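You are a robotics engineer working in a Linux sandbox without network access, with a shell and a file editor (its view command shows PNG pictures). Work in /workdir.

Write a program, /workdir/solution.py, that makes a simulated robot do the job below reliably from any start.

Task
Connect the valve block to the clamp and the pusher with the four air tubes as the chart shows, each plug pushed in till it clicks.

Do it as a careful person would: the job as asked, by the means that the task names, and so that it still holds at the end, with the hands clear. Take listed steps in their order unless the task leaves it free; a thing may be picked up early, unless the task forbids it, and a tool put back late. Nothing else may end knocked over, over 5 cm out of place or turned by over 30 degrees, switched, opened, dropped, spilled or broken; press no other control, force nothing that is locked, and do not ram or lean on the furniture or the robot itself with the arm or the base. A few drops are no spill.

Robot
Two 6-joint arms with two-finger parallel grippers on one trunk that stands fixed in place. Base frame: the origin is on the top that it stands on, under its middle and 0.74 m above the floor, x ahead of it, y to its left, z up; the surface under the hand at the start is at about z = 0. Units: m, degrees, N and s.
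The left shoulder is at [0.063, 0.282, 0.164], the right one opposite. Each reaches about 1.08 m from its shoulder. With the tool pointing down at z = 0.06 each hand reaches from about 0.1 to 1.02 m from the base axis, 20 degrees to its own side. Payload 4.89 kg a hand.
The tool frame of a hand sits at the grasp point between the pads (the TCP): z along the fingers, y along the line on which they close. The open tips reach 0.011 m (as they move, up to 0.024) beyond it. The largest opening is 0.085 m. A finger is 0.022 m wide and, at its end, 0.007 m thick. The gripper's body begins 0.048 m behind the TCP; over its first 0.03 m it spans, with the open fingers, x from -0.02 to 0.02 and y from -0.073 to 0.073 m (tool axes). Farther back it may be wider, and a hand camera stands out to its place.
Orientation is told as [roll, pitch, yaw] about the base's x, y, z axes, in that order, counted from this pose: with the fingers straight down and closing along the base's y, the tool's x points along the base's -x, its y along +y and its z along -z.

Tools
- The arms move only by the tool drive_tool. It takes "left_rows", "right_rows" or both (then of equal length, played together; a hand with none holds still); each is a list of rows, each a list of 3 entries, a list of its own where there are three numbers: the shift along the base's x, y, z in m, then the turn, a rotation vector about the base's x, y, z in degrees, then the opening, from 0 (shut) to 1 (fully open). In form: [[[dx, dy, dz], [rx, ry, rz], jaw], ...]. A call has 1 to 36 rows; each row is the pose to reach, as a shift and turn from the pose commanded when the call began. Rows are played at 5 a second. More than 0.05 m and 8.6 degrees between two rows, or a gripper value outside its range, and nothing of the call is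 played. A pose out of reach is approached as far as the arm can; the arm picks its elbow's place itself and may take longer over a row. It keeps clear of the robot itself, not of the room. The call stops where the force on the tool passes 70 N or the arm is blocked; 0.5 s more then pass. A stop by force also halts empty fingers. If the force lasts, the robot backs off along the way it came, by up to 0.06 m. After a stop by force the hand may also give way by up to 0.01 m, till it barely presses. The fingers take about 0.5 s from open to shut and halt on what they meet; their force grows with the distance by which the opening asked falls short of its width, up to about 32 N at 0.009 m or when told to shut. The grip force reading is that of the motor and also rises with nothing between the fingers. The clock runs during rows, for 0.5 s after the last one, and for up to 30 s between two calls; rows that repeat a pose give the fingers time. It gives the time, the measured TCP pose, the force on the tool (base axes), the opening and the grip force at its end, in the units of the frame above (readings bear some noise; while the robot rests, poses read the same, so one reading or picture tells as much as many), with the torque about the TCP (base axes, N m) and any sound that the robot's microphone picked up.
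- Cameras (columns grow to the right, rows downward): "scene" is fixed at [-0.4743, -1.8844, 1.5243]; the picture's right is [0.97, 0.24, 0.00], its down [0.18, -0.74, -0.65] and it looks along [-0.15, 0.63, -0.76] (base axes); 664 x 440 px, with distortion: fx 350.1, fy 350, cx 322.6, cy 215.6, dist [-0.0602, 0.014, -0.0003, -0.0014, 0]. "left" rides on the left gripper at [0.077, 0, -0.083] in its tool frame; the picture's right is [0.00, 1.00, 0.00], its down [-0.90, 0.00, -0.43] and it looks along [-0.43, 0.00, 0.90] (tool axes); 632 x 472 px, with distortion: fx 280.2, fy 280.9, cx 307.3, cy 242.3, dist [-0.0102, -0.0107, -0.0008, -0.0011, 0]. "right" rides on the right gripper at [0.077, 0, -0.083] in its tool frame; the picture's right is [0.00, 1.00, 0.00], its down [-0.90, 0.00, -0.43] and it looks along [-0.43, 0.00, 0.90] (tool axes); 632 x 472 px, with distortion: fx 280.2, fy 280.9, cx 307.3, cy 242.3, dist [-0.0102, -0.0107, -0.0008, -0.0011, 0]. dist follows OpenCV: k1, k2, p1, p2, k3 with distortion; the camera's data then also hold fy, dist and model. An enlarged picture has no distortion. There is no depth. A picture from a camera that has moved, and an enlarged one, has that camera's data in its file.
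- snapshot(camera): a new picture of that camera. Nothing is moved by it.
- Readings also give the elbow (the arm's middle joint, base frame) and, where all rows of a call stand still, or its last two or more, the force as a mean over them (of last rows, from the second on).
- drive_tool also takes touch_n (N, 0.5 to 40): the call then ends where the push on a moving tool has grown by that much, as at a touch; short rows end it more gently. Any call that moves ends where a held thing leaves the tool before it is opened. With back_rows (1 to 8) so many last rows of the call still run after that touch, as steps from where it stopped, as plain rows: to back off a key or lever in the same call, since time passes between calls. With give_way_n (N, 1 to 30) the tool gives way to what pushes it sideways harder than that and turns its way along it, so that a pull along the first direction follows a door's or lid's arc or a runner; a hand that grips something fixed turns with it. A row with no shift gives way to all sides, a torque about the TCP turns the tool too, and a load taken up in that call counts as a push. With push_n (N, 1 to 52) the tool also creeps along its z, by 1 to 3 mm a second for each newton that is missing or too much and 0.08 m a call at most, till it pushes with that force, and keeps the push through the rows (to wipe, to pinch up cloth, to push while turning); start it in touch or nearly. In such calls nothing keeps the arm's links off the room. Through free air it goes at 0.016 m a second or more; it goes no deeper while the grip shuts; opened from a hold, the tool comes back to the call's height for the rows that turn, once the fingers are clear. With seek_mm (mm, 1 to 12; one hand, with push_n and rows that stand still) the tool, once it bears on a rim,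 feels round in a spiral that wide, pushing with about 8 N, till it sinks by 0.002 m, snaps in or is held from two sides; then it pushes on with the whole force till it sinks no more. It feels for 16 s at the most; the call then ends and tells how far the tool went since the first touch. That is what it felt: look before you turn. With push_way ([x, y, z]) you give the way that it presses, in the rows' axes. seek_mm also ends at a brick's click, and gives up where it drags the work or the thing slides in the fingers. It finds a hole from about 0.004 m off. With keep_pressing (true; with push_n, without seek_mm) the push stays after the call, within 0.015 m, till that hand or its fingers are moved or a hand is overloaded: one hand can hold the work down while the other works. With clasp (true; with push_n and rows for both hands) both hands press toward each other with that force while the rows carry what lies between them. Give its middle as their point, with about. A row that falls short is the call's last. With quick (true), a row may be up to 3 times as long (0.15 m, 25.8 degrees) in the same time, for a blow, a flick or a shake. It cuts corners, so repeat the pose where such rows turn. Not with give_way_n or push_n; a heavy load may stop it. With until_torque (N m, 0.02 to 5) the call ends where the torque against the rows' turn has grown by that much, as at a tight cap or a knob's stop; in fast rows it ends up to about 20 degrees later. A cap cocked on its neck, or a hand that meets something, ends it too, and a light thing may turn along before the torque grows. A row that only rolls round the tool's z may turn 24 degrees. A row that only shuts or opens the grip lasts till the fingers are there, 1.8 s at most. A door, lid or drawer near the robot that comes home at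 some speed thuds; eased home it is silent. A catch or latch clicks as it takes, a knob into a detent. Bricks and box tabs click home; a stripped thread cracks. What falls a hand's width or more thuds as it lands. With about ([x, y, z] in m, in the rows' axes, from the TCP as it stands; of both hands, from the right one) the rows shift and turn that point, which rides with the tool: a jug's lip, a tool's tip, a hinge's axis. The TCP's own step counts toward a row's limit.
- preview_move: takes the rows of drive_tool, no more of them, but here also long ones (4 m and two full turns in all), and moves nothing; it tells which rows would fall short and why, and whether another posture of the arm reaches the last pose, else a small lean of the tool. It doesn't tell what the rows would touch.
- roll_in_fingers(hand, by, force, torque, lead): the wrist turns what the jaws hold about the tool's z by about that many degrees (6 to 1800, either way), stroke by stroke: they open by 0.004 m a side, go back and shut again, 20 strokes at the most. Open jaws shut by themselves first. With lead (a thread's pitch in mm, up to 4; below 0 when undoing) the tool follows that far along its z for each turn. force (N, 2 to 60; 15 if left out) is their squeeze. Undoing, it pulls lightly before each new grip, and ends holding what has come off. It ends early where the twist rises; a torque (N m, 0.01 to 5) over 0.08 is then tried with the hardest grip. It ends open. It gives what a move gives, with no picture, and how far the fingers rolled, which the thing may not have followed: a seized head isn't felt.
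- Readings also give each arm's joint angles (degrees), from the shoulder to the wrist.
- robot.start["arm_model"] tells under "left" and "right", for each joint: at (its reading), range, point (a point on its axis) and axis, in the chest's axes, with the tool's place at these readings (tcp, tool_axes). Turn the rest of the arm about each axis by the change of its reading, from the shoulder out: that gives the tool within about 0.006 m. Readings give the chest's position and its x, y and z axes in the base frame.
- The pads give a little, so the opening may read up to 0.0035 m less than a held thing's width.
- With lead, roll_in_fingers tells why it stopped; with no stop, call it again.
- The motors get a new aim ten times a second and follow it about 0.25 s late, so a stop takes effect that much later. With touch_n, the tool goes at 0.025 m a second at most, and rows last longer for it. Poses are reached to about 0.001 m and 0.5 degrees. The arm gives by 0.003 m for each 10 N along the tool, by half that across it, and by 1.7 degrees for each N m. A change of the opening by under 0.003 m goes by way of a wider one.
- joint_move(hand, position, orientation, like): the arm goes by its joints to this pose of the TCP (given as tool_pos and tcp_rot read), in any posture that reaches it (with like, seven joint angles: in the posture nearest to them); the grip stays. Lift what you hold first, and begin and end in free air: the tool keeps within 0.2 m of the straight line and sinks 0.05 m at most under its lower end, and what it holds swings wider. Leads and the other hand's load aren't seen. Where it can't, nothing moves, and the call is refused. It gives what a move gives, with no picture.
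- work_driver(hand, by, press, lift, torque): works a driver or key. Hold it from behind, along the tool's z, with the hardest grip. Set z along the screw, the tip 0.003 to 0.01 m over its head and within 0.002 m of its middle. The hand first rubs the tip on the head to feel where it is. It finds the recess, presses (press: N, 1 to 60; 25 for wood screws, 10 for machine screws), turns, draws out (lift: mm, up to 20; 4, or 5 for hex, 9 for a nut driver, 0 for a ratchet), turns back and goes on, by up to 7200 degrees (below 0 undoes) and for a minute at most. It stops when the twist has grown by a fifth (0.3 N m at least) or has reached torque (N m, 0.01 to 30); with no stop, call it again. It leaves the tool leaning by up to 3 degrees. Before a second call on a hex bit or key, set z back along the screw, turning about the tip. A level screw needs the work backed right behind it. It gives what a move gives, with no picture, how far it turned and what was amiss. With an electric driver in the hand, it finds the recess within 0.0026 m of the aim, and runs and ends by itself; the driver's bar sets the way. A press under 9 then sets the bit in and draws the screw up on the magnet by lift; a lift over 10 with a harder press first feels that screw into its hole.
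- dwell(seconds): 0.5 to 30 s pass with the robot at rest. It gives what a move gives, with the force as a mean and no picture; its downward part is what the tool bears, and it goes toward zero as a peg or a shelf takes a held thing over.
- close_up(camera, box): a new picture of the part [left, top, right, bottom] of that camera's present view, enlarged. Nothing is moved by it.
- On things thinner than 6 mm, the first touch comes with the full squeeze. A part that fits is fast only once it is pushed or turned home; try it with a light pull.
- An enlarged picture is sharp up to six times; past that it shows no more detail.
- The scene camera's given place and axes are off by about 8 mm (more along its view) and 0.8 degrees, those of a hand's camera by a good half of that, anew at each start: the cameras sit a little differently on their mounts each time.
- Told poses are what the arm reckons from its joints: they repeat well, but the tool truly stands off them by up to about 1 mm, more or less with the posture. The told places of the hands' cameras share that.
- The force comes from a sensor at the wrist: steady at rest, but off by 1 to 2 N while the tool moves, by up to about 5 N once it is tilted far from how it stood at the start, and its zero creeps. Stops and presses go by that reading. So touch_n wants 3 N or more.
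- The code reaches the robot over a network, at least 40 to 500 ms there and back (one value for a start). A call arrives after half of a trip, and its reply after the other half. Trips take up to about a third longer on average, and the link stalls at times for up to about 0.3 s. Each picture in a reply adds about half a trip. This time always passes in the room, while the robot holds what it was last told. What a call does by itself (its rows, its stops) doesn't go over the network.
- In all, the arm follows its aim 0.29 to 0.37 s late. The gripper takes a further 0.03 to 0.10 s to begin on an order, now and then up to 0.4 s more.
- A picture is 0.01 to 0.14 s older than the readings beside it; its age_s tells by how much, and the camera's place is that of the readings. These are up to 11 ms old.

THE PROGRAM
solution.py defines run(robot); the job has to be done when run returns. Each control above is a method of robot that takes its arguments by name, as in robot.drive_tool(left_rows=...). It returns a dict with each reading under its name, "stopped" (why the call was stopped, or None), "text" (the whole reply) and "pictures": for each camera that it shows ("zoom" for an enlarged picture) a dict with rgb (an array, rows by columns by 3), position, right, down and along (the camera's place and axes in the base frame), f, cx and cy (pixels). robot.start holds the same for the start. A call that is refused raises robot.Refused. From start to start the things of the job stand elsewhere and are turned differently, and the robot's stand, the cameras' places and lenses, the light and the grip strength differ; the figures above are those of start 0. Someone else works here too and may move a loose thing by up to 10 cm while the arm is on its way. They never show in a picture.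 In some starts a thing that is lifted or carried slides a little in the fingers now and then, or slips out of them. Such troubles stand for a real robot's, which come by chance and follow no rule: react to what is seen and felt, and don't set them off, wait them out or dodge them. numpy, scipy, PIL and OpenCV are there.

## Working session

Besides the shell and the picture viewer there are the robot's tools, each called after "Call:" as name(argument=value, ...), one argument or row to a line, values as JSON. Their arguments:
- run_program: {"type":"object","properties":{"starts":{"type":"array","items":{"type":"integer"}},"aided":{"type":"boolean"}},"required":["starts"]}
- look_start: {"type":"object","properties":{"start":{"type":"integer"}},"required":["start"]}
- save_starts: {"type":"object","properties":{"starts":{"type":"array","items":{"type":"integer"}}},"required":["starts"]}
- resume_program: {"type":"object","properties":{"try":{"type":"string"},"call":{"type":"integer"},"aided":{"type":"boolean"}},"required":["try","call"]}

Start 0 reads:
time_s: 0.0
left_tool_pos: [0.5597, 0.2963, 0.3316]
left_tcp_rot: [-0.1, -0.1, 0.1]
left_contact_force: [0.0, 0.0, 0.0]
left_torque: [0.0, 0.0, 0.0]
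left_finger_gap: 0.0851
left_finger_force: 0.1
left_joint angles: [-1.2, 0.7, 0.0, 91.6, 92.3, 89.9, -1.1]
left_elbow: [0.0653, 0.4131, 0.5889]
right_tool_pos: [0.4653, -0.0972, 0.3958]
right_tcp_rot: [0.0, 0.0, -0.1]
right_contact_force: [0.0, 0.0, 0.0]
right_torque: [0.0, 0.0, 0.0]
right_finger_gap: 0.0851
right_finger_force: 0.0
right_joint angles: [23.6, 1.5, 0.0, 81.3, 82.9, 90.0, 23.6]
right_elbow: [0.0683, -0.4092, 0.5892]
chest position: [-0.0002, 0.0001, 0.1639]
chest axes: [[1.0, 0.0, 0.0], [0.0, 1.0, 0.0], [0.0, 0.0, 1.0]]
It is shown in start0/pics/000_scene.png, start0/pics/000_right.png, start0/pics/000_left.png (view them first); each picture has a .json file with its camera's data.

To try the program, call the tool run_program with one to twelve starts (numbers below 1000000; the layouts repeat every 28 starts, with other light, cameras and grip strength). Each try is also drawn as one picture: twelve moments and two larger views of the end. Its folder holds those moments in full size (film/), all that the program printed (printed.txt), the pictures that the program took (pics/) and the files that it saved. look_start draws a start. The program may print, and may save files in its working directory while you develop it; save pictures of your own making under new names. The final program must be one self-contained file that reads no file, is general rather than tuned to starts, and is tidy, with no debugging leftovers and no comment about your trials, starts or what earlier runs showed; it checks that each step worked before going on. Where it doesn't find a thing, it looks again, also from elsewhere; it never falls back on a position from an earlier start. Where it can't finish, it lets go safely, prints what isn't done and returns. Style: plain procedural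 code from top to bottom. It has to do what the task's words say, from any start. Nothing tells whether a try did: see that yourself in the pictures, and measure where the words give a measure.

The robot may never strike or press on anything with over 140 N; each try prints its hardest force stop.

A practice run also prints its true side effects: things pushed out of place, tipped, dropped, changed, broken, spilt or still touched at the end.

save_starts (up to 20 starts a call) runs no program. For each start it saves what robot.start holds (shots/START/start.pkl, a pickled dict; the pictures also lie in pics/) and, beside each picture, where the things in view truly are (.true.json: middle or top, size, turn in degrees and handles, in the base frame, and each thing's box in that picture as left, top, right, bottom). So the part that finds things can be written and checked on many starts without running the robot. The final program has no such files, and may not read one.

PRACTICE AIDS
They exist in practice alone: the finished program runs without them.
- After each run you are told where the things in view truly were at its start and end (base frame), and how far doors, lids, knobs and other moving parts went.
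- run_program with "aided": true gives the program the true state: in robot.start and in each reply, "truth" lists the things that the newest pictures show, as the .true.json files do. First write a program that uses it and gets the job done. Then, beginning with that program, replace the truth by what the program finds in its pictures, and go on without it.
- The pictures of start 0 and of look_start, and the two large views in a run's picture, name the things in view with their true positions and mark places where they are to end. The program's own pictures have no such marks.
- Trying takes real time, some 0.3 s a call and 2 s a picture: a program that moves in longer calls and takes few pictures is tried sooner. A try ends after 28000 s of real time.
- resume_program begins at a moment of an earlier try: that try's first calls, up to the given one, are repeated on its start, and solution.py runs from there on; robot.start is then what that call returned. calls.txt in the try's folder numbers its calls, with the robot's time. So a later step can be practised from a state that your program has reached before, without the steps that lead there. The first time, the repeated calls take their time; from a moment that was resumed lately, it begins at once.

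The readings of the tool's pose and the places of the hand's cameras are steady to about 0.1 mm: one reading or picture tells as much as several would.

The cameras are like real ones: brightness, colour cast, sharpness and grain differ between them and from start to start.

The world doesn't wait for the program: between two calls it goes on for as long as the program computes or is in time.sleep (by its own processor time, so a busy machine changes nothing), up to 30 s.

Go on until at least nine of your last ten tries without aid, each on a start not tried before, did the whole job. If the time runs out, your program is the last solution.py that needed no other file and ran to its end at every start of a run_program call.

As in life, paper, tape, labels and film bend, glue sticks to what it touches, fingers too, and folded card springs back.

```bash
cd /workdir; ls -laR . | head -50; cat start0/pics/*.json; nproc; free -g; python3 -c "import cv2, scipy, numpy; print(cv2.__version__, scipy.__version__, numpy.__version__)"; pip list 2>/dev/null
```

```text
.:
total 16
drwxr-xr-x  4 agent agent 4096 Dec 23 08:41 .
drwxr-xr-x 22 root  root  4096 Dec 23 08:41 ..
drwxr-xr-x  2 agent agent 4096 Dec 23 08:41 pics
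drwxr-xr-x  3 agent agent 4096 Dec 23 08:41 start0

./pics:
total 8
drwxr-xr-x 2 agent agent 4096 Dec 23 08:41 .
drwxr-xr-x 4 agent agent 4096 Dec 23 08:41 ..

./start0:
total 12
drwxr-xr-x 3 agent agent 4096 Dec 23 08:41 .
drwxr-xr-x 4 agent agent 4096 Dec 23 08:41 ..
drwxr-xr-x 2 agent agent 4096 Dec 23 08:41 pics

./start0/pics:
total 1136
drwxr-xr-x 2 agent agent   4096 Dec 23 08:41 .
drwxr-xr-x 3 agent agent   4096 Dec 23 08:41 ..
-rw-r--r-- 1 agent agent    277 Jan  1  1970 000_left.json
-rw-r--r-- 1 agent agent 333324 Jan  1  1970 000_left.png
-rw-r--r-- 1 agent agent    278 Jan  1  1970 000_right.json
-rw-r--r-- 1 agent agent 346680 Jan  1  1970 000_right.png
-rw-r--r-- 1 agent agent    276 Jan  1  1970 000_scene.json
-rw-r--r-- 1 agent agent 455459 Jan  1  1970 000_scene.png
{"position": [0.4816, 0.2967, 0.4143], "right": [-0.0024, 1.0, -0.0018], "down": [0.9029, 0.003, 0.4298], "along": [0.4298, -0.0005, -0.9029], "f": 280.2, "cx": 307.3, "cy": 242.3, "fy": 280.9, "dist": [-0.0102, -0.0107, -0.0008, -0.0011, 0], "model": "radial", "age_s": 0.023}{"position": [0.3884, -0.0963, 0.4791], "right": [0.0013, 1.0, -0.0004], "down": [0.9029, -0.001, 0.4298], "along": [0.4298, -0.0009, -0.9029], "f": 280.2, "cx": 307.3, "cy": 242.3, "fy": 280.9, "dist": [-0.0102, -0.0107, -0.0008, -0.0011, 0], "model": "radial", "age_s": 0.021}{"position": [-0.4743, -1.8844, 1.5243], "right": [0.9718, 0.2359, 0.0], "down": [0.18, -0.7412, -0.6467], "along": [-0.1526, 0.6284, -0.7627], "f": 350.1, "cx": 322.6, "cy": 215.6, "fy": 350.0, "dist": [-0.0602, 0.014, -0.0003, -0.0014, 0], "model": "radial", "age_s": 0.027}2
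               total        used        free      shared  buff/cache   available
Mem:               3           0           3           0           0           3
Swap:              0           0           0
4.12.0 1.16.1 2.3.5
```

View /workdir/start0/pics/000_scene.png

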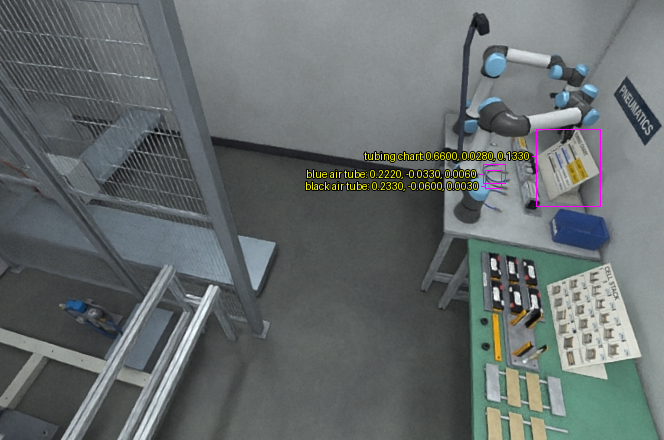

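View /workdir/start0/pics/000_right.png

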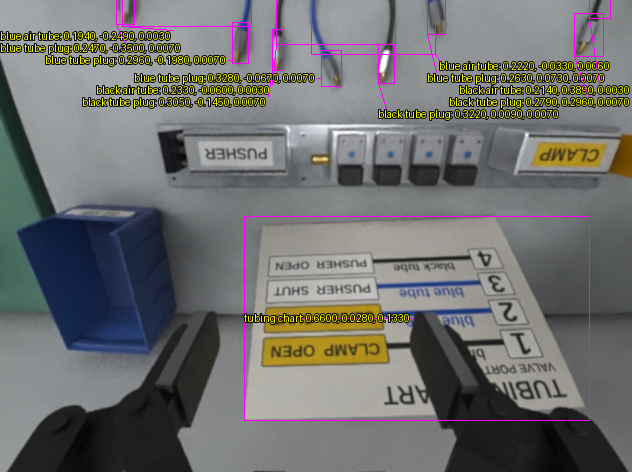

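View /workdir/start0/pics/000_left.png

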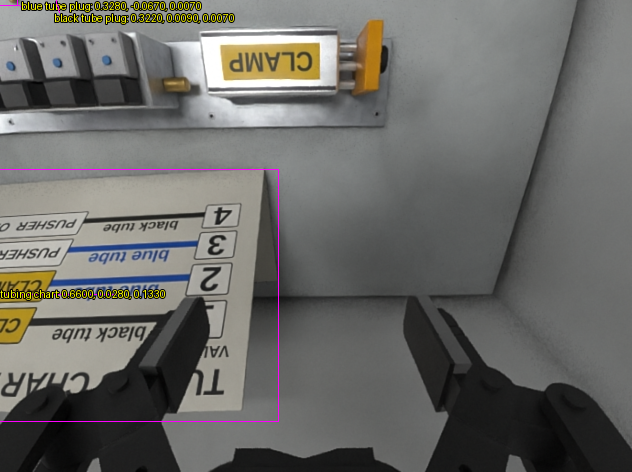

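Call:
save_starts(
  starts=[0,1,2,3,4,5,6,7,8,9,10,11,12,13],
)

```text
shots/0: start.pkl, pics/000_scene.true.json, pics/000_right.true.json, pics/000_left.true.json
shots/1: start.pkl, pics/000_scene.true.json, pics/000_right.true.json, pics/000_left.true.json
shots/2: start.pkl, pics/000_scene.true.json, pics/000_right.true.json, pics/000_left.true.json
shots/3: start.pkl, pics/000_scene.true.json, pics/000_right.true.json, pics/000_left.true.json
shots/4: start.pkl, pics/000_scene.true.json, pics/000_right.true.json, pics/000_left.true.json
shots/5: start.pkl, pics/000_scene.true.json, pics/000_right.true.json, pics/000_left.true.json
shots/6: start.pkl, pics/000_scene.true.json, pics/000_right.true.json, pics/000_left.true.json
shots/7: start.pkl, pics/000_scene.true.json, pics/000_right.true.json, pics/000_left.true.json
shots/8: start.pkl, pics/000_scene.true.json, pics/000_right.true.json, pics/000_left.true.json
shots/9: start.pkl, pics/000_scene.true.json, pics/000_right.true.json, pics/000_left.true.json
shots/10: start.pkl, pics/000_scene.true.json, pics/000_right.true.json, pics/000_left.true.json
shots/11: start.pkl, pics/000_scene.true.json, pics/000_right.true.json, pics/000_left.true.json
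shots/12: start.pkl, pics/000_scene.true.json, pics/000_right.true.json, pics/000_left.true.json
shots/13: start.pkl, pics/000_scene.true.json, pics/000_right.true.json, pics/000_left.true.json
```

Call:
look_start(
  start=1,
)

```text
time_s: 0.0
left_tool_pos: [0.4636, 0.0996, 0.3803]
left_tcp_rot: [0.0, -0.1, 0.0]
left_contact_force: [0.0, 0.0, 0.0]
left_torque: [0.0, 0.0, 0.0]
left_finger_gap: 0.0852
left_finger_force: 0.1
left_joint angles: [23.4, 0.9, 0.0, 84.2, 85.2, 90.1, 23.4]
left_elbow: [0.064, 0.411, 0.589]
right_tool_pos: [0.4649, -0.3998, 0.3008]
right_tcp_rot: [-0.2, 0.0, 0.1]
right_contact_force: [0.0, 0.0, 0.0]
right_torque: [0.0, 0.0, 0.0]
right_finger_gap: 0.0852
right_finger_force: 0.0
right_joint angles: [-16.4, -14.8, 0.0, 109.5, 94.8, 90.2, -16.4]
right_elbow: [-0.042, -0.383, 0.575]
chest position: [0.0001, -0.0001, 0.1641]
chest axes: [[1.0, 0.0004, 0.0], [-0.0004, 1.0, 0.0], [0.0, 0.0, 1.0]]
head pan, tilt: [-7.8, 65.7]
pictures: runs/002_start1/pics/000_scene.png, runs/002_start1/pics/000_right.png, runs/002_start1/pics/000_left.png
```

```bash
cd /workdir; ls -R shots/0; cat shots/0/pics/*true.json; python3 -c "
import pickle
d=pickle.load(open('shots/0/start.pkl','rb'))
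for k,v in d.items():
    if k=='pictures':
        for c,p in v.items(): print(c,{a:(b if a!='rgb' else b.shape) for a,b in p.items()})
    else: print(k,repr(v))
"
```

```text
shots/0:
pics
start.pkl

shots/0/pics:
000_left.json
000_left.png
000_left.true.json
000_right.json
000_right.png
000_right.true.json
000_scene.json
000_scene.png
000_scene.true.json
{"time_s": 0.0, "things": [{"name": "blue air tube", "centre": [0.222, -0.033, 0.006], "corners": [[0.182, 0.008, 0.006], [0.22, -0.088, 0.007], [0.309, -0.077, 0.007], [0.243, 0.064, 0.007]], "top_z": 0.009}, {"name": "blue tube plug", "centre": [0.328, -0.067, 0.007], "size": [0.017, 0.015, 0.047], "yaw": -62.0, "tilt": 90, "foot_top_z": [0.0, 0.015], "box": [-4, -12, 17, 5]}, {"name": "blue tube plug", "centre": [0.263, 0.073, 0.007], "size": [0.017, 0.015, 0.047], "yaw": -66.0, "tilt": 90, "foot_top_z": [0.0, 0.015]}, {"name": "blue air tube", "centre": [0.194, -0.249, 0.003], "corners": [[0.158, -0.295, 0.003], [0.226, -0.343, 0.007], [0.276, -0.191, 0.007], [0.193, -0.191, 0.003]], "top_z": 0.007}, {"name": "blue tube plug", "centre": [0.247, -0.35, 0.007], "size": [0.017, 0.015, 0.047], "yaw": -108.0, "tilt": 90, "foot_top_z": [0.0, 0.015]}, {"name": "blue tube plug", "centre": [0.296, -0.198, 0.007], "size": [0.017, 0.015, 0.047], "yaw": -108.0, "tilt": 90, "foot_top_z": [0.0, 0.015]}, {"name": "black air tube", "centre": [0.214, 0.389, 0.003], "corners": [[0.183, 0.347, 0.003], [0.258, 0.3, 0.007], [0.288, 0.457, 0.007], [0.211, 0.45, 0.003]], "top_z": 0.007}, {"name": "black tube plug", "centre": [0.279, 0.296, 0.007], "size": [0.017, 0.015, 0.047], "yaw": -101.0, "tilt": 90, "foot_top_z": [0.0, 0.015]}, {"name": "black air tube", "centre": [0.233, -0.06, 0.003], "corners": [[0.204, -0.105, 0.003], [0.284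, -0.143, 0.007], [0.301, 0.011, 0.007], [0.22, -0.005, 0.003]], "top_z": 0.007}, {"name": "black tube plug", "centre": [0.305, -0.145, 0.007], "size": [0.017, 0.015, 0.047], "yaw": -93.0, "tilt": 90, "foot_top_z": [0.0, 0.015]}, {"name": "black tube plug", "centre": [0.322, 0.009, 0.007], "size": [0.017, 0.015, 0.047], "yaw": -97.0, "tilt": 90, "foot_top_z": [0.0, 0.015], "box": [54, -18, 64, -6]}, {"name": "tubing chart", "centre": [0.66, 0.028, 0.133], "size": [0.42, 0.193, 0.265], "yaw": -87.0, "tilt": 0, "foot_top_z": [0.0, 0.265], "box": [-40, 169, 278, 421]}]}{"time_s": 0.0, "things": [{"name": "blue air tube", "centre": [0.222, -0.033, 0.006], "corners": [[0.182, 0.008, 0.006], [0.22, -0.088, 0.007], [0.309, -0.077, 0.007], [0.243, 0.064, 0.007]], "top_z": 0.009, "box": [311, -26, 435, 54]}, {"name": "blue tube plug", "centre": [0.328, -0.067, 0.007], "size": [0.017, 0.015, 0.047], "yaw": -62.0, "tilt": 90, "foot_top_z": [0.0, 0.015], "box": [321, 50, 341, 86]}, {"name": "blue tube plug", "centre": [0.263, 0.073, 0.007], "size": [0.017, 0.015, 0.047], "yaw": -66.0, "tilt": 90, "foot_top_z": [0.0, 0.015], "box": [427, -8, 445, 34]}, {"name": "blue air tube", "centre": [0.194, -0.249, 0.003], "corners": [[0.158, -0.295, 0.003], [0.226, -0.343, 0.007], [0.276, -0.191, 0.007], [0.193, -0.191, 0.003]], "top_z": 0.007, "box": [122, -26, 251, 26]}, {"name": "blue tube plug", "centre": [0.247, -0.35, 0.007], "size": [0.017, 0.015, 0.047], "yaw": -108.0, "tilt": 90, "foot_top_z": [0.0, 0.015], "box": [116, -20, 134, 24]}, {"name": "blue tube plug", "centre": [0.296, -0.198, 0.007], "size": [0.017, 0.015, 0.047], "yaw": -108.0, "tilt": 90, "foot_top_z": [0.0, 0.015], "box": [232, 22, 248, 63]}, {"name": "black air tube", "centre": [0.214, 0.389, 0.003], "corners": [[0.183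, 0.347, 0.003], [0.258, 0.3, 0.007], [0.288, 0.457, 0.007], [0.211, 0.45, 0.003]], "top_z": 0.007, "box": [589, -12, 610, 18]}, {"name": "black tube plug", "centre": [0.279, 0.296, 0.007], "size": [0.017, 0.015, 0.047], "yaw": -101.0, "tilt": 90, "foot_top_z": [0.0, 0.015], "box": [574, 13, 603, 56]}, {"name": "black air tube", "centre": [0.233, -0.06, 0.003], "corners": [[0.204, -0.105, 0.003], [0.284, -0.143, 0.007], [0.301, 0.011, 0.007], [0.22, -0.005, 0.003]], "top_z": 0.007, "box": [276, -26, 395, 44]}, {"name": "black tube plug", "centre": [0.305, -0.145, 0.007], "size": [0.017, 0.015, 0.047], "yaw": -93.0, "tilt": 90, "foot_top_z": [0.0, 0.015], "box": [272, 29, 283, 70]}, {"name": "black tube plug", "centre": [0.322, 0.009, 0.007], "size": [0.017, 0.015, 0.047], "yaw": -97.0, "tilt": 90, "foot_top_z": [0.0, 0.015], "box": [378, 44, 394, 83]}, {"name": "tubing chart", "centre": [0.66, 0.028, 0.133], "size": [0.42, 0.193, 0.265], "yaw": -87.0, "tilt": 0, "foot_top_z": [0.0, 0.265], "box": [244, 216, 589, 420]}]}{"time_s": 0.0, "things": [{"name": "blue air tube", "centre": [0.222, -0.033, 0.006], "corners": [[0.182, 0.008, 0.006], [0.22, -0.088, 0.007], [0.309, -0.077, 0.007], [0.243, 0.064, 0.007]], "top_z": 0.009, "box": [483, 164, 505, 183]}, {"name": "blue tube plug", "centre": [0.328, -0.067, 0.007], "size": [0.017, 0.015, 0.047], "yaw": -62.0, "tilt": 90, "foot_top_z": [0.0, 0.015]}, {"name": "blue tube plug", "centre": [0.263, 0.073, 0.007], "size": [0.017, 0.015, 0.047], "yaw": -66.0, "tilt": 90, "foot_top_z": [0.0, 0.015]}, {"name": "blue air tube", "centre": [0.194, -0.249, 0.003], "corners": [[0.158, -0.295, 0.003], [0.226, -0.343, 0.007], [0.276, -0.191, 0.007], [0.193, -0.191, 0.003]], "top_z": 0.007}, {"name": "blue tube plug", "centre": [0.247, -0.35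, 0.007], "size": [0.017, 0.015, 0.047], "yaw": -108.0, "tilt": 90, "foot_top_z": [0.0, 0.015]}, {"name": "blue tube plug", "centre": [0.296, -0.198, 0.007], "size": [0.017, 0.015, 0.047], "yaw": -108.0, "tilt": 90, "foot_top_z": [0.0, 0.015]}, {"name": "black air tube", "centre": [0.214, 0.389, 0.003], "corners": [[0.183, 0.347, 0.003], [0.258, 0.3, 0.007], [0.288, 0.457, 0.007], [0.211, 0.45, 0.003]], "top_z": 0.007}, {"name": "black tube plug", "centre": [0.279, 0.296, 0.007], "size": [0.017, 0.015, 0.047], "yaw": -101.0, "tilt": 90, "foot_top_z": [0.0, 0.015]}, {"name": "black air tube", "centre": [0.233, -0.06, 0.003], "corners": [[0.204, -0.105, 0.003], [0.284, -0.143, 0.007], [0.301, 0.011, 0.007], [0.22, -0.005, 0.003]], "top_z": 0.007, "box": [485, 170, 501, 188]}, {"name": "black tube plug", "centre": [0.305, -0.145, 0.007], "size": [0.017, 0.015, 0.047], "yaw": -93.0, "tilt": 90, "foot_top_z": [0.0, 0.015]}, {"name": "black tube plug", "centre": [0.322, 0.009, 0.007], "size": [0.017, 0.015, 0.047], "yaw": -97.0, "tilt": 90, "foot_top_z": [0.0, 0.015]}, {"name": "tubing chart", "centre": [0.66, 0.028, 0.133], "size": [0.42, 0.193, 0.265], "yaw": -87.0, "tilt": 0, "foot_top_z": [0.0, 0.265], "box": [536, 129, 600, 206]}]}stopped None
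text 'time_s: 0.0\nleft_tool_pos: [0.5597, 0.2963, 0.3316]\nleft_tcp_rot: [-0.1, -0.1, 0.1]\nleft_contact_force: [0.0, 0.0, 0.0]\nleft_torque: [0.0, 0.0, 0.0]\nleft_finger_gap: 0.0851\nleft_finger_force: 0.1\nleft_joint angles: [-1.2, 0.7, 0.0, 91.6, 92.3, 89.9, -1.1]\nleft_elbow: [0.0653, 0.4131, 0.5889]\nright_tool_pos: [0.4653, -0.0972, 0.3958]\nright_tcp_rot: [0.0, 0.0, -0.1]\nright_contact_force: [0.0, 0.0, 0.0]\nright_torque: [0.0, 0.0, 0.0]\nright_finger_gap: 0.0851\nright_finger_force: 0.0\nright_joint angles: [23.6, 1.5, 0.0, 81.3, 82.9, 90.0, 23.6]\nright_elbow: [0.0683, -0.4092, 0.5892]\nchest position: [-0.0002, 0.0001, 0.1639]\nchest axes: [[1.0, 0.0, 0.0], [0.0, 1.0, 0.0], [0.0, 0.0, 1.0]]'
time_s 0.0
left_tool_pos [0.5597, 0.2963, 0.3316]
left_tcp_rot [-0.1, -0.1, 0.1]
left_contact_force [0.0, 0.0, 0.0]
left_torque [0.0, 0.0, 0.0]
left_finger_gap 0.0851
left_finger_force 0.1
left_joint angles [-1.2, 0.7, 0.0, 91.6, 92.3, 89.9, -1.1]
left_elbow [0.0653, 0.4131, 0.5889]
right_tool_pos [0.4653, -0.0972, 0.3958]
right_tcp_rot [0.0, 0.0, -0.1]
right_contact_force [0.0, 0.0, 0.0]
right_torque [0.0, 0.0, 0.0]
right_finger_gap 0.0851
right_finger_force 0.0
right_joint angles [23.6, 1.5, 0.0, 81.3, 82.9, 90.0, 23.6]
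right_elbow [0.0683, -0.4092, 0.5892]
chest position [-0.0002, 0.0001, 0.1639]
chest axes [[1.0, 0.0, 0.0], [0.0, 1.0, 0.0], [0.0, 0.0, 1.0]]
scene {'position': array([-0.4743, -1.8844,  1.5243]), 'right': array([0.9718, 0.2359, 0.    ]), 'down': array([ 0.18  , -0.7412, -0.6467]), 'along': array([-0.1526,  0.6284, -0.7627]), 'f': 350.1, 'cx': 322.6, 'cy': 215.6, 'fy': 350.0, 'dist': array([-0.0602,  0.014 , -0.0003, -0.0014,  0.    ]), 'model': 'radial', 'age_s': 0.027, 'rgb': (440, 664, 3)}
right {'position': array([ 0.3884, -0.0963,  0.4791]), 'right': array([ 1.3e-03,  1.0e+00, -4.0e-04]), 'down': array([ 0.9029, -0.001 ,  0.4298]), 'along': array([ 4.298e-01, -9.000e-04, -9.029e-01]), 'f': 280.2, 'cx': 307.3, 'cy': 242.3, 'fy': 280.9, 'dist': array([-0.0102, -0.0107, -0.0008, -0.0011,  0.    ]), 'model': 'radial', 'age_s': 0.021, 'rgb': (472, 632, 3)}
left {'position': array([0.4816, 0.2967, 0.4143]), 'right': array([-0.0024,  1.    , -0.0018]), 'down': array([0.9029, 0.003 , 0.4298]), 'along': array([ 4.298e-01, -5.000e-04, -9.029e-01]), 'f': 280.2, 'cx': 307.3, 'cy': 242.3, 'fy': 280.9, 'dist': array([-0.0102, -0.0107, -0.0008, -0.0011,  0.    ]), 'model': 'radial', 'age_s': 0.023, 'rgb': (472, 632, 3)}
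arm_model {'left': {'at': [-1.24, 0.67, 0.0, 91.59, 92.32, 89.89, -1.12], 'range': [[-170.0, 170.0], [-95.0, 112.0], [0.0, 0.0], [2.0, 164.0], [-66.0, 273.0], [-170.0, 170.0], [-175.0, 175.0]], 'point': [[0.06, 0.42, 0.0], [0.063, 0.282, 0.0], [0.063, 0.282, 0.0], [0.0651, 0.4131, 0.425], [0.4567, 0.4216, 0.4095], [0.4595, 0.2946, 0.4095], [0.5596, 0.2966, 0.3096]], 'axis': [[0.0, 0.0, -1.0], [-0.0217, 0.9998, 0.0], [0.0, 0.0, 0.0], [-0.0217, 0.9998, 0.0], [0.0217, -0.9998, 0.0], [0.9998, 0.0217, 0.0009], [-0.001, 0.0019, 1.0]], 'slides': [False, False, False, False, False, False, False], 'tcp': [0.5597, 0.2963, 0.1676], 'tool_axes': [[-1.0, -0.0021, -0.0009], [-0.0021, 1.0, -0.0019], [0.001, -0.0019, -1.0]]}, 'right': {'at': [23.57, 1.55, 0.0, 81.29, 82.87, 90.03, 23.65], 'range': [[-170.0, 170.0], [-95.0, 112.0], [0.0, 0.0], [2.0, 164.0], [-66.0, 273.0], [-170.0, 170.0], [-175.0, 175.0]], 'point': [[0.06, -0.42, 0.0], [0.0048, -0.2935, 0.0], [0.0048, -0.2935, 0.0], [0.0677, -0.409, 0.4249], [0.4242, -0.2535, 0.4738], [0.3734, -0.1371, 0.4738], [0.4652, -0.0971, 0.3738]], 'axis': [[0.0, 0.0, 1.0], [-0.3998, 0.9166, 0.0], [0.0, 0.0, 0.0], [-0.3998, 0.9166, 0.0], [0.3998, -0.9166, 0.0], [-0.9166, -0.3998, -0.0006], [0.0007, -0.0002, -1.0]], 'slides': [False, False, False, False, False, False, False], 'tcp': [0.4653, -0.0972, 0.2318], 'tool_axes': [[-1.0, 0.0014, -0.0007], [0.0014, 1.0, -0.0002], [0.0007, -0.0002, -1.0]]}}
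```

View /workdir/runs/002_start1/pics/000_scene.png

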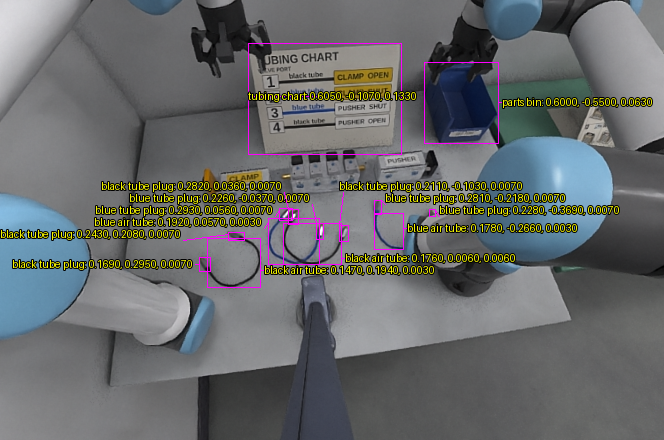

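View /workdir/runs/002_start1/pics/000_left.png

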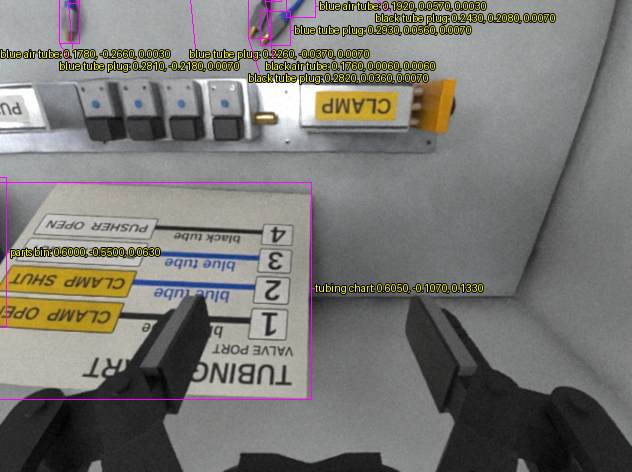

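Call:
save_starts(
  starts=[14,15,16,17,18,19,20,21,22,23,24,25,26,27,28,29],
)

```text
shots/14: start.pkl, pics/000_scene.true.json, pics/000_right.true.json, pics/000_left.true.json
shots/15: start.pkl, pics/000_scene.true.json, pics/000_right.true.json, pics/000_left.true.json
shots/16: start.pkl, pics/000_scene.true.json, pics/000_right.true.json, pics/000_left.true.json
shots/17: start.pkl, pics/000_scene.true.json, pics/000_right.true.json, pics/000_left.true.json
shots/18: start.pkl, pics/000_scene.true.json, pics/000_right.true.json, pics/000_left.true.json
shots/19: start.pkl, pics/000_scene.true.json, pics/000_right.true.json, pics/000_left.true.json
shots/20: start.pkl, pics/000_scene.true.json, pics/000_right.true.json, pics/000_left.true.json
shots/21: start.pkl, pics/000_scene.true.json, pics/000_right.true.json, pics/000_left.true.json
shots/22: start.pkl, pics/000_scene.true.json, pics/000_right.true.json, pics/000_left.true.json
shots/23: start.pkl, pics/000_scene.true.json, pics/000_right.true.json, pics/000_left.true.json
shots/24: start.pkl, pics/000_scene.true.json, pics/000_right.true.json, pics/000_left.true.json
shots/25: start.pkl, pics/000_scene.true.json, pics/000_right.true.json, pics/000_left.true.json
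shots/26: start.pkl, pics/000_scene.true.json, pics/000_right.true.json, pics/000_left.true.json
shots/27: start.pkl, pics/000_scene.true.json, pics/000_right.true.json, pics/000_left.true.json
shots/28: start.pkl, pics/000_scene.true.json, pics/000_right.true.json, pics/000_left.true.json
shots/29: start.pkl, pics/000_scene.true.json, pics/000_right.true.json, pics/000_left.true.json
```

```bash
cd /workdir; mkdir -p tmp; cat > mont.py <<'E'
import sys, cv2, numpy as np
def mont(files,out,cols=3,w=660,h=470,labels=None):
    rows=(len(files)+cols-1)//cols
    M=np.zeros((rows*h,cols*w,3),np.uint8)
    for i,f in enumerate(files):
        im=cv2.imread(f) if isinstance(f,str) else f
        s=min(w/im.shape[1],h/im.shape[0])
        im=cv2.resize(im,None,fx=s,fy=s,interpolation=cv2.INTER_AREA if s<1 else cv2.INTER_CUBIC)
        im=im[:h,:w]
        r,c=divmod(i,cols)
        M[r*h:r*h+im.shape[0],c*w:c*w+im.shape[1]]=im
        lab=labels[i] if labels else (f[-28:] if isinstance(f,str) else str(i))
        cv2.putText(M,lab,(c*w+3,r*h+14),0,0.45,(0,255,255),1)
    cv2.imwrite(out,M)
if __name__=='__main__':
    mont(sys.argv[3:],sys.argv[1],int(sys.argv[2]))
E
python3 mont.py tmp/a.png 3 shots/{2,3,4,5,6,7,8,9,10}/pics/000_scene.png
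```

```text
(no output)
```

View /workdir/tmp/a.png

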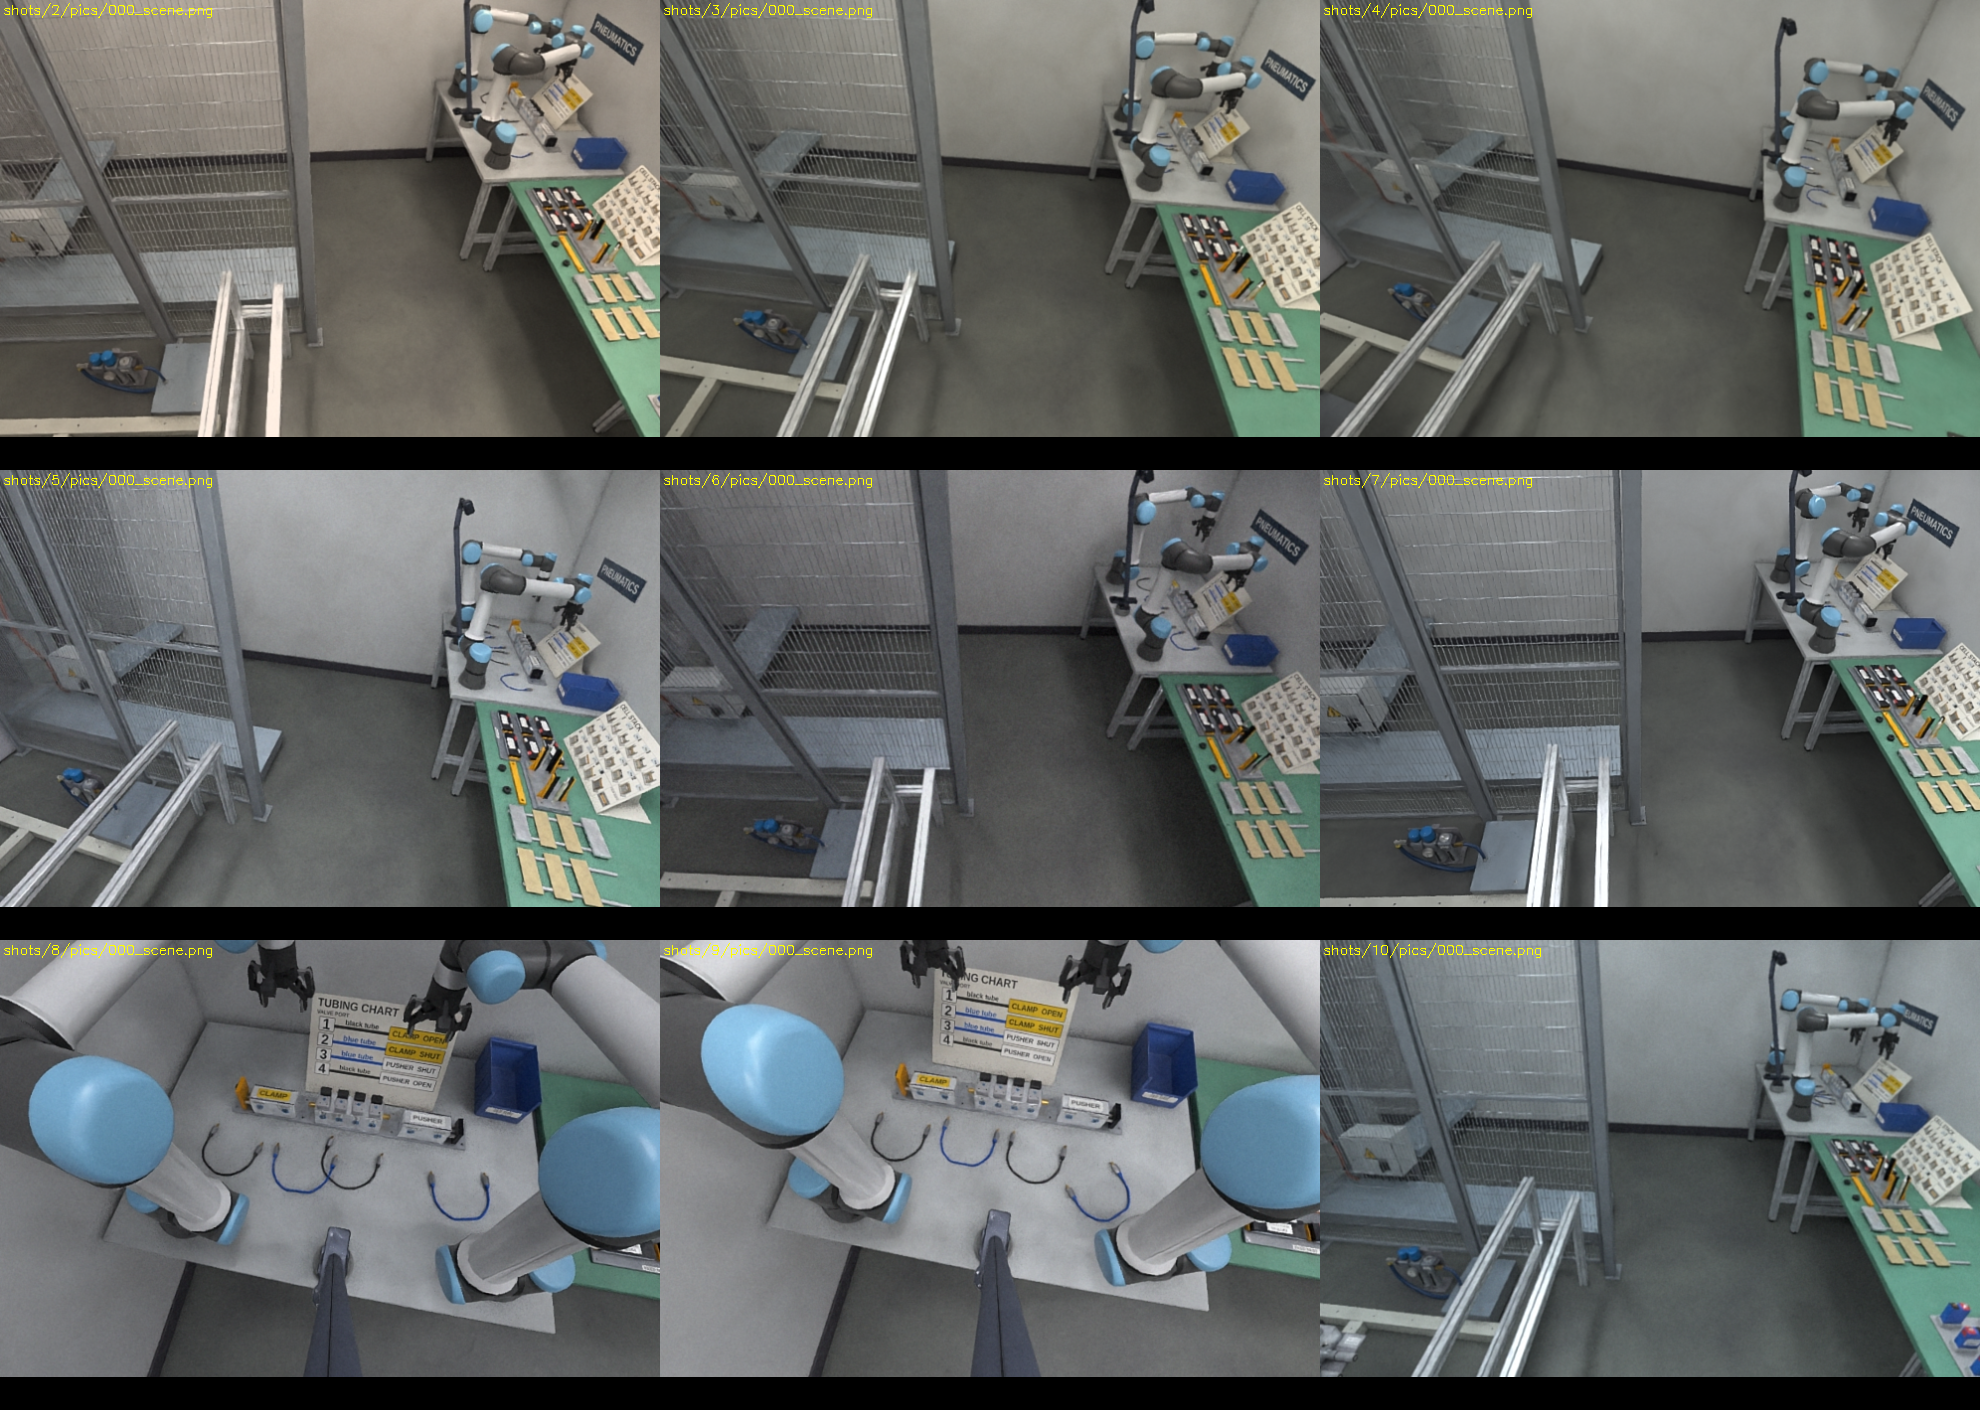

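```bash
cd /workdir; python3 - <<'E'
import json,cv2,numpy as np
from mont import mont
ims=[];labs=[]
for s in range(30):
    best=None
    for c in ['left','right','scene']:
        t=json.load(open(f'shots/{s}/pics/000_{c}.true.json'))
        for th in t['things']:
            if th['name']=='tubing chart' and 'box' in th:
                b=np.clip(th['box'],0,[632,472,632,472]); a=(b[2]-b[0])*(b[3]-b[1])
                if best is None or a>best[0]: best=(a,c,b,th)
    a,c,b,th=best
    im=cv2.imread(f'shots/{s}/pics/000_{c}.png')[b[1]:b[3],b[0]:b[2]]
    if c!='scene': im=im[::-1,::-1].copy()
    ims.append(im);labs.append(f'{s}')
    print(s,th['centre'],th['yaw'])
mont(ims,'tmp/a.png',6,330,230,labs)
E
```

```text
0 [0.66, 0.028, 0.133] -87.0
1 [0.605, -0.107, 0.133] -93.0
2 [0.662, 0.101, 0.133] -92.0
3 [0.635, 0.095, 0.133] -94.0
4 [0.64, 0.167, 0.133] -83.0
5 [0.66, -0.029, 0.133] -87.0
6 [0.646, -0.014, 0.133] -96.0
7 [0.641, 0.172, 0.133] -87.0
8 [0.618, -0.025, 0.133] -90.0
9 [0.651, 0.094, 0.133] -94.0
10 [0.662, -0.142, 0.133] -88.0
11 [0.547, -0.108, 0.133] -86.0
12 [0.621, 0.111, 0.133] -91.0
13 [0.645, -0.033, 0.133] -95.0
14 [0.667, 0.131, 0.133] -90.0
15 [0.625, -0.022, 0.133] -92.0
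16 [0.634, 0.076, 0.133] -90.0
17 [0.637, 0.073, 0.133] -87.0
18 [0.644, 0.095, 0.133] -91.0
19 [0.596, 0.007, 0.133] -85.0
20 [0.635, -0.014, 0.133] -92.0
21 [0.643, -0.047, 0.133] -92.0
22 [0.65, -0.057, 0.133] -89.0
23 [0.641, 0.017, 0.133] -86.0
24 [0.66, 0.075, 0.133] -90.0
25 [0.658, 0.042, 0.133] -87.0
26 [0.657, -0.006, 0.133] -90.0
27 [0.651, -0.105, 0.133] -89.0
28 [0.66, 0.028, 0.133] -87.0
29 [0.605, -0.107, 0.133] -93.0
```

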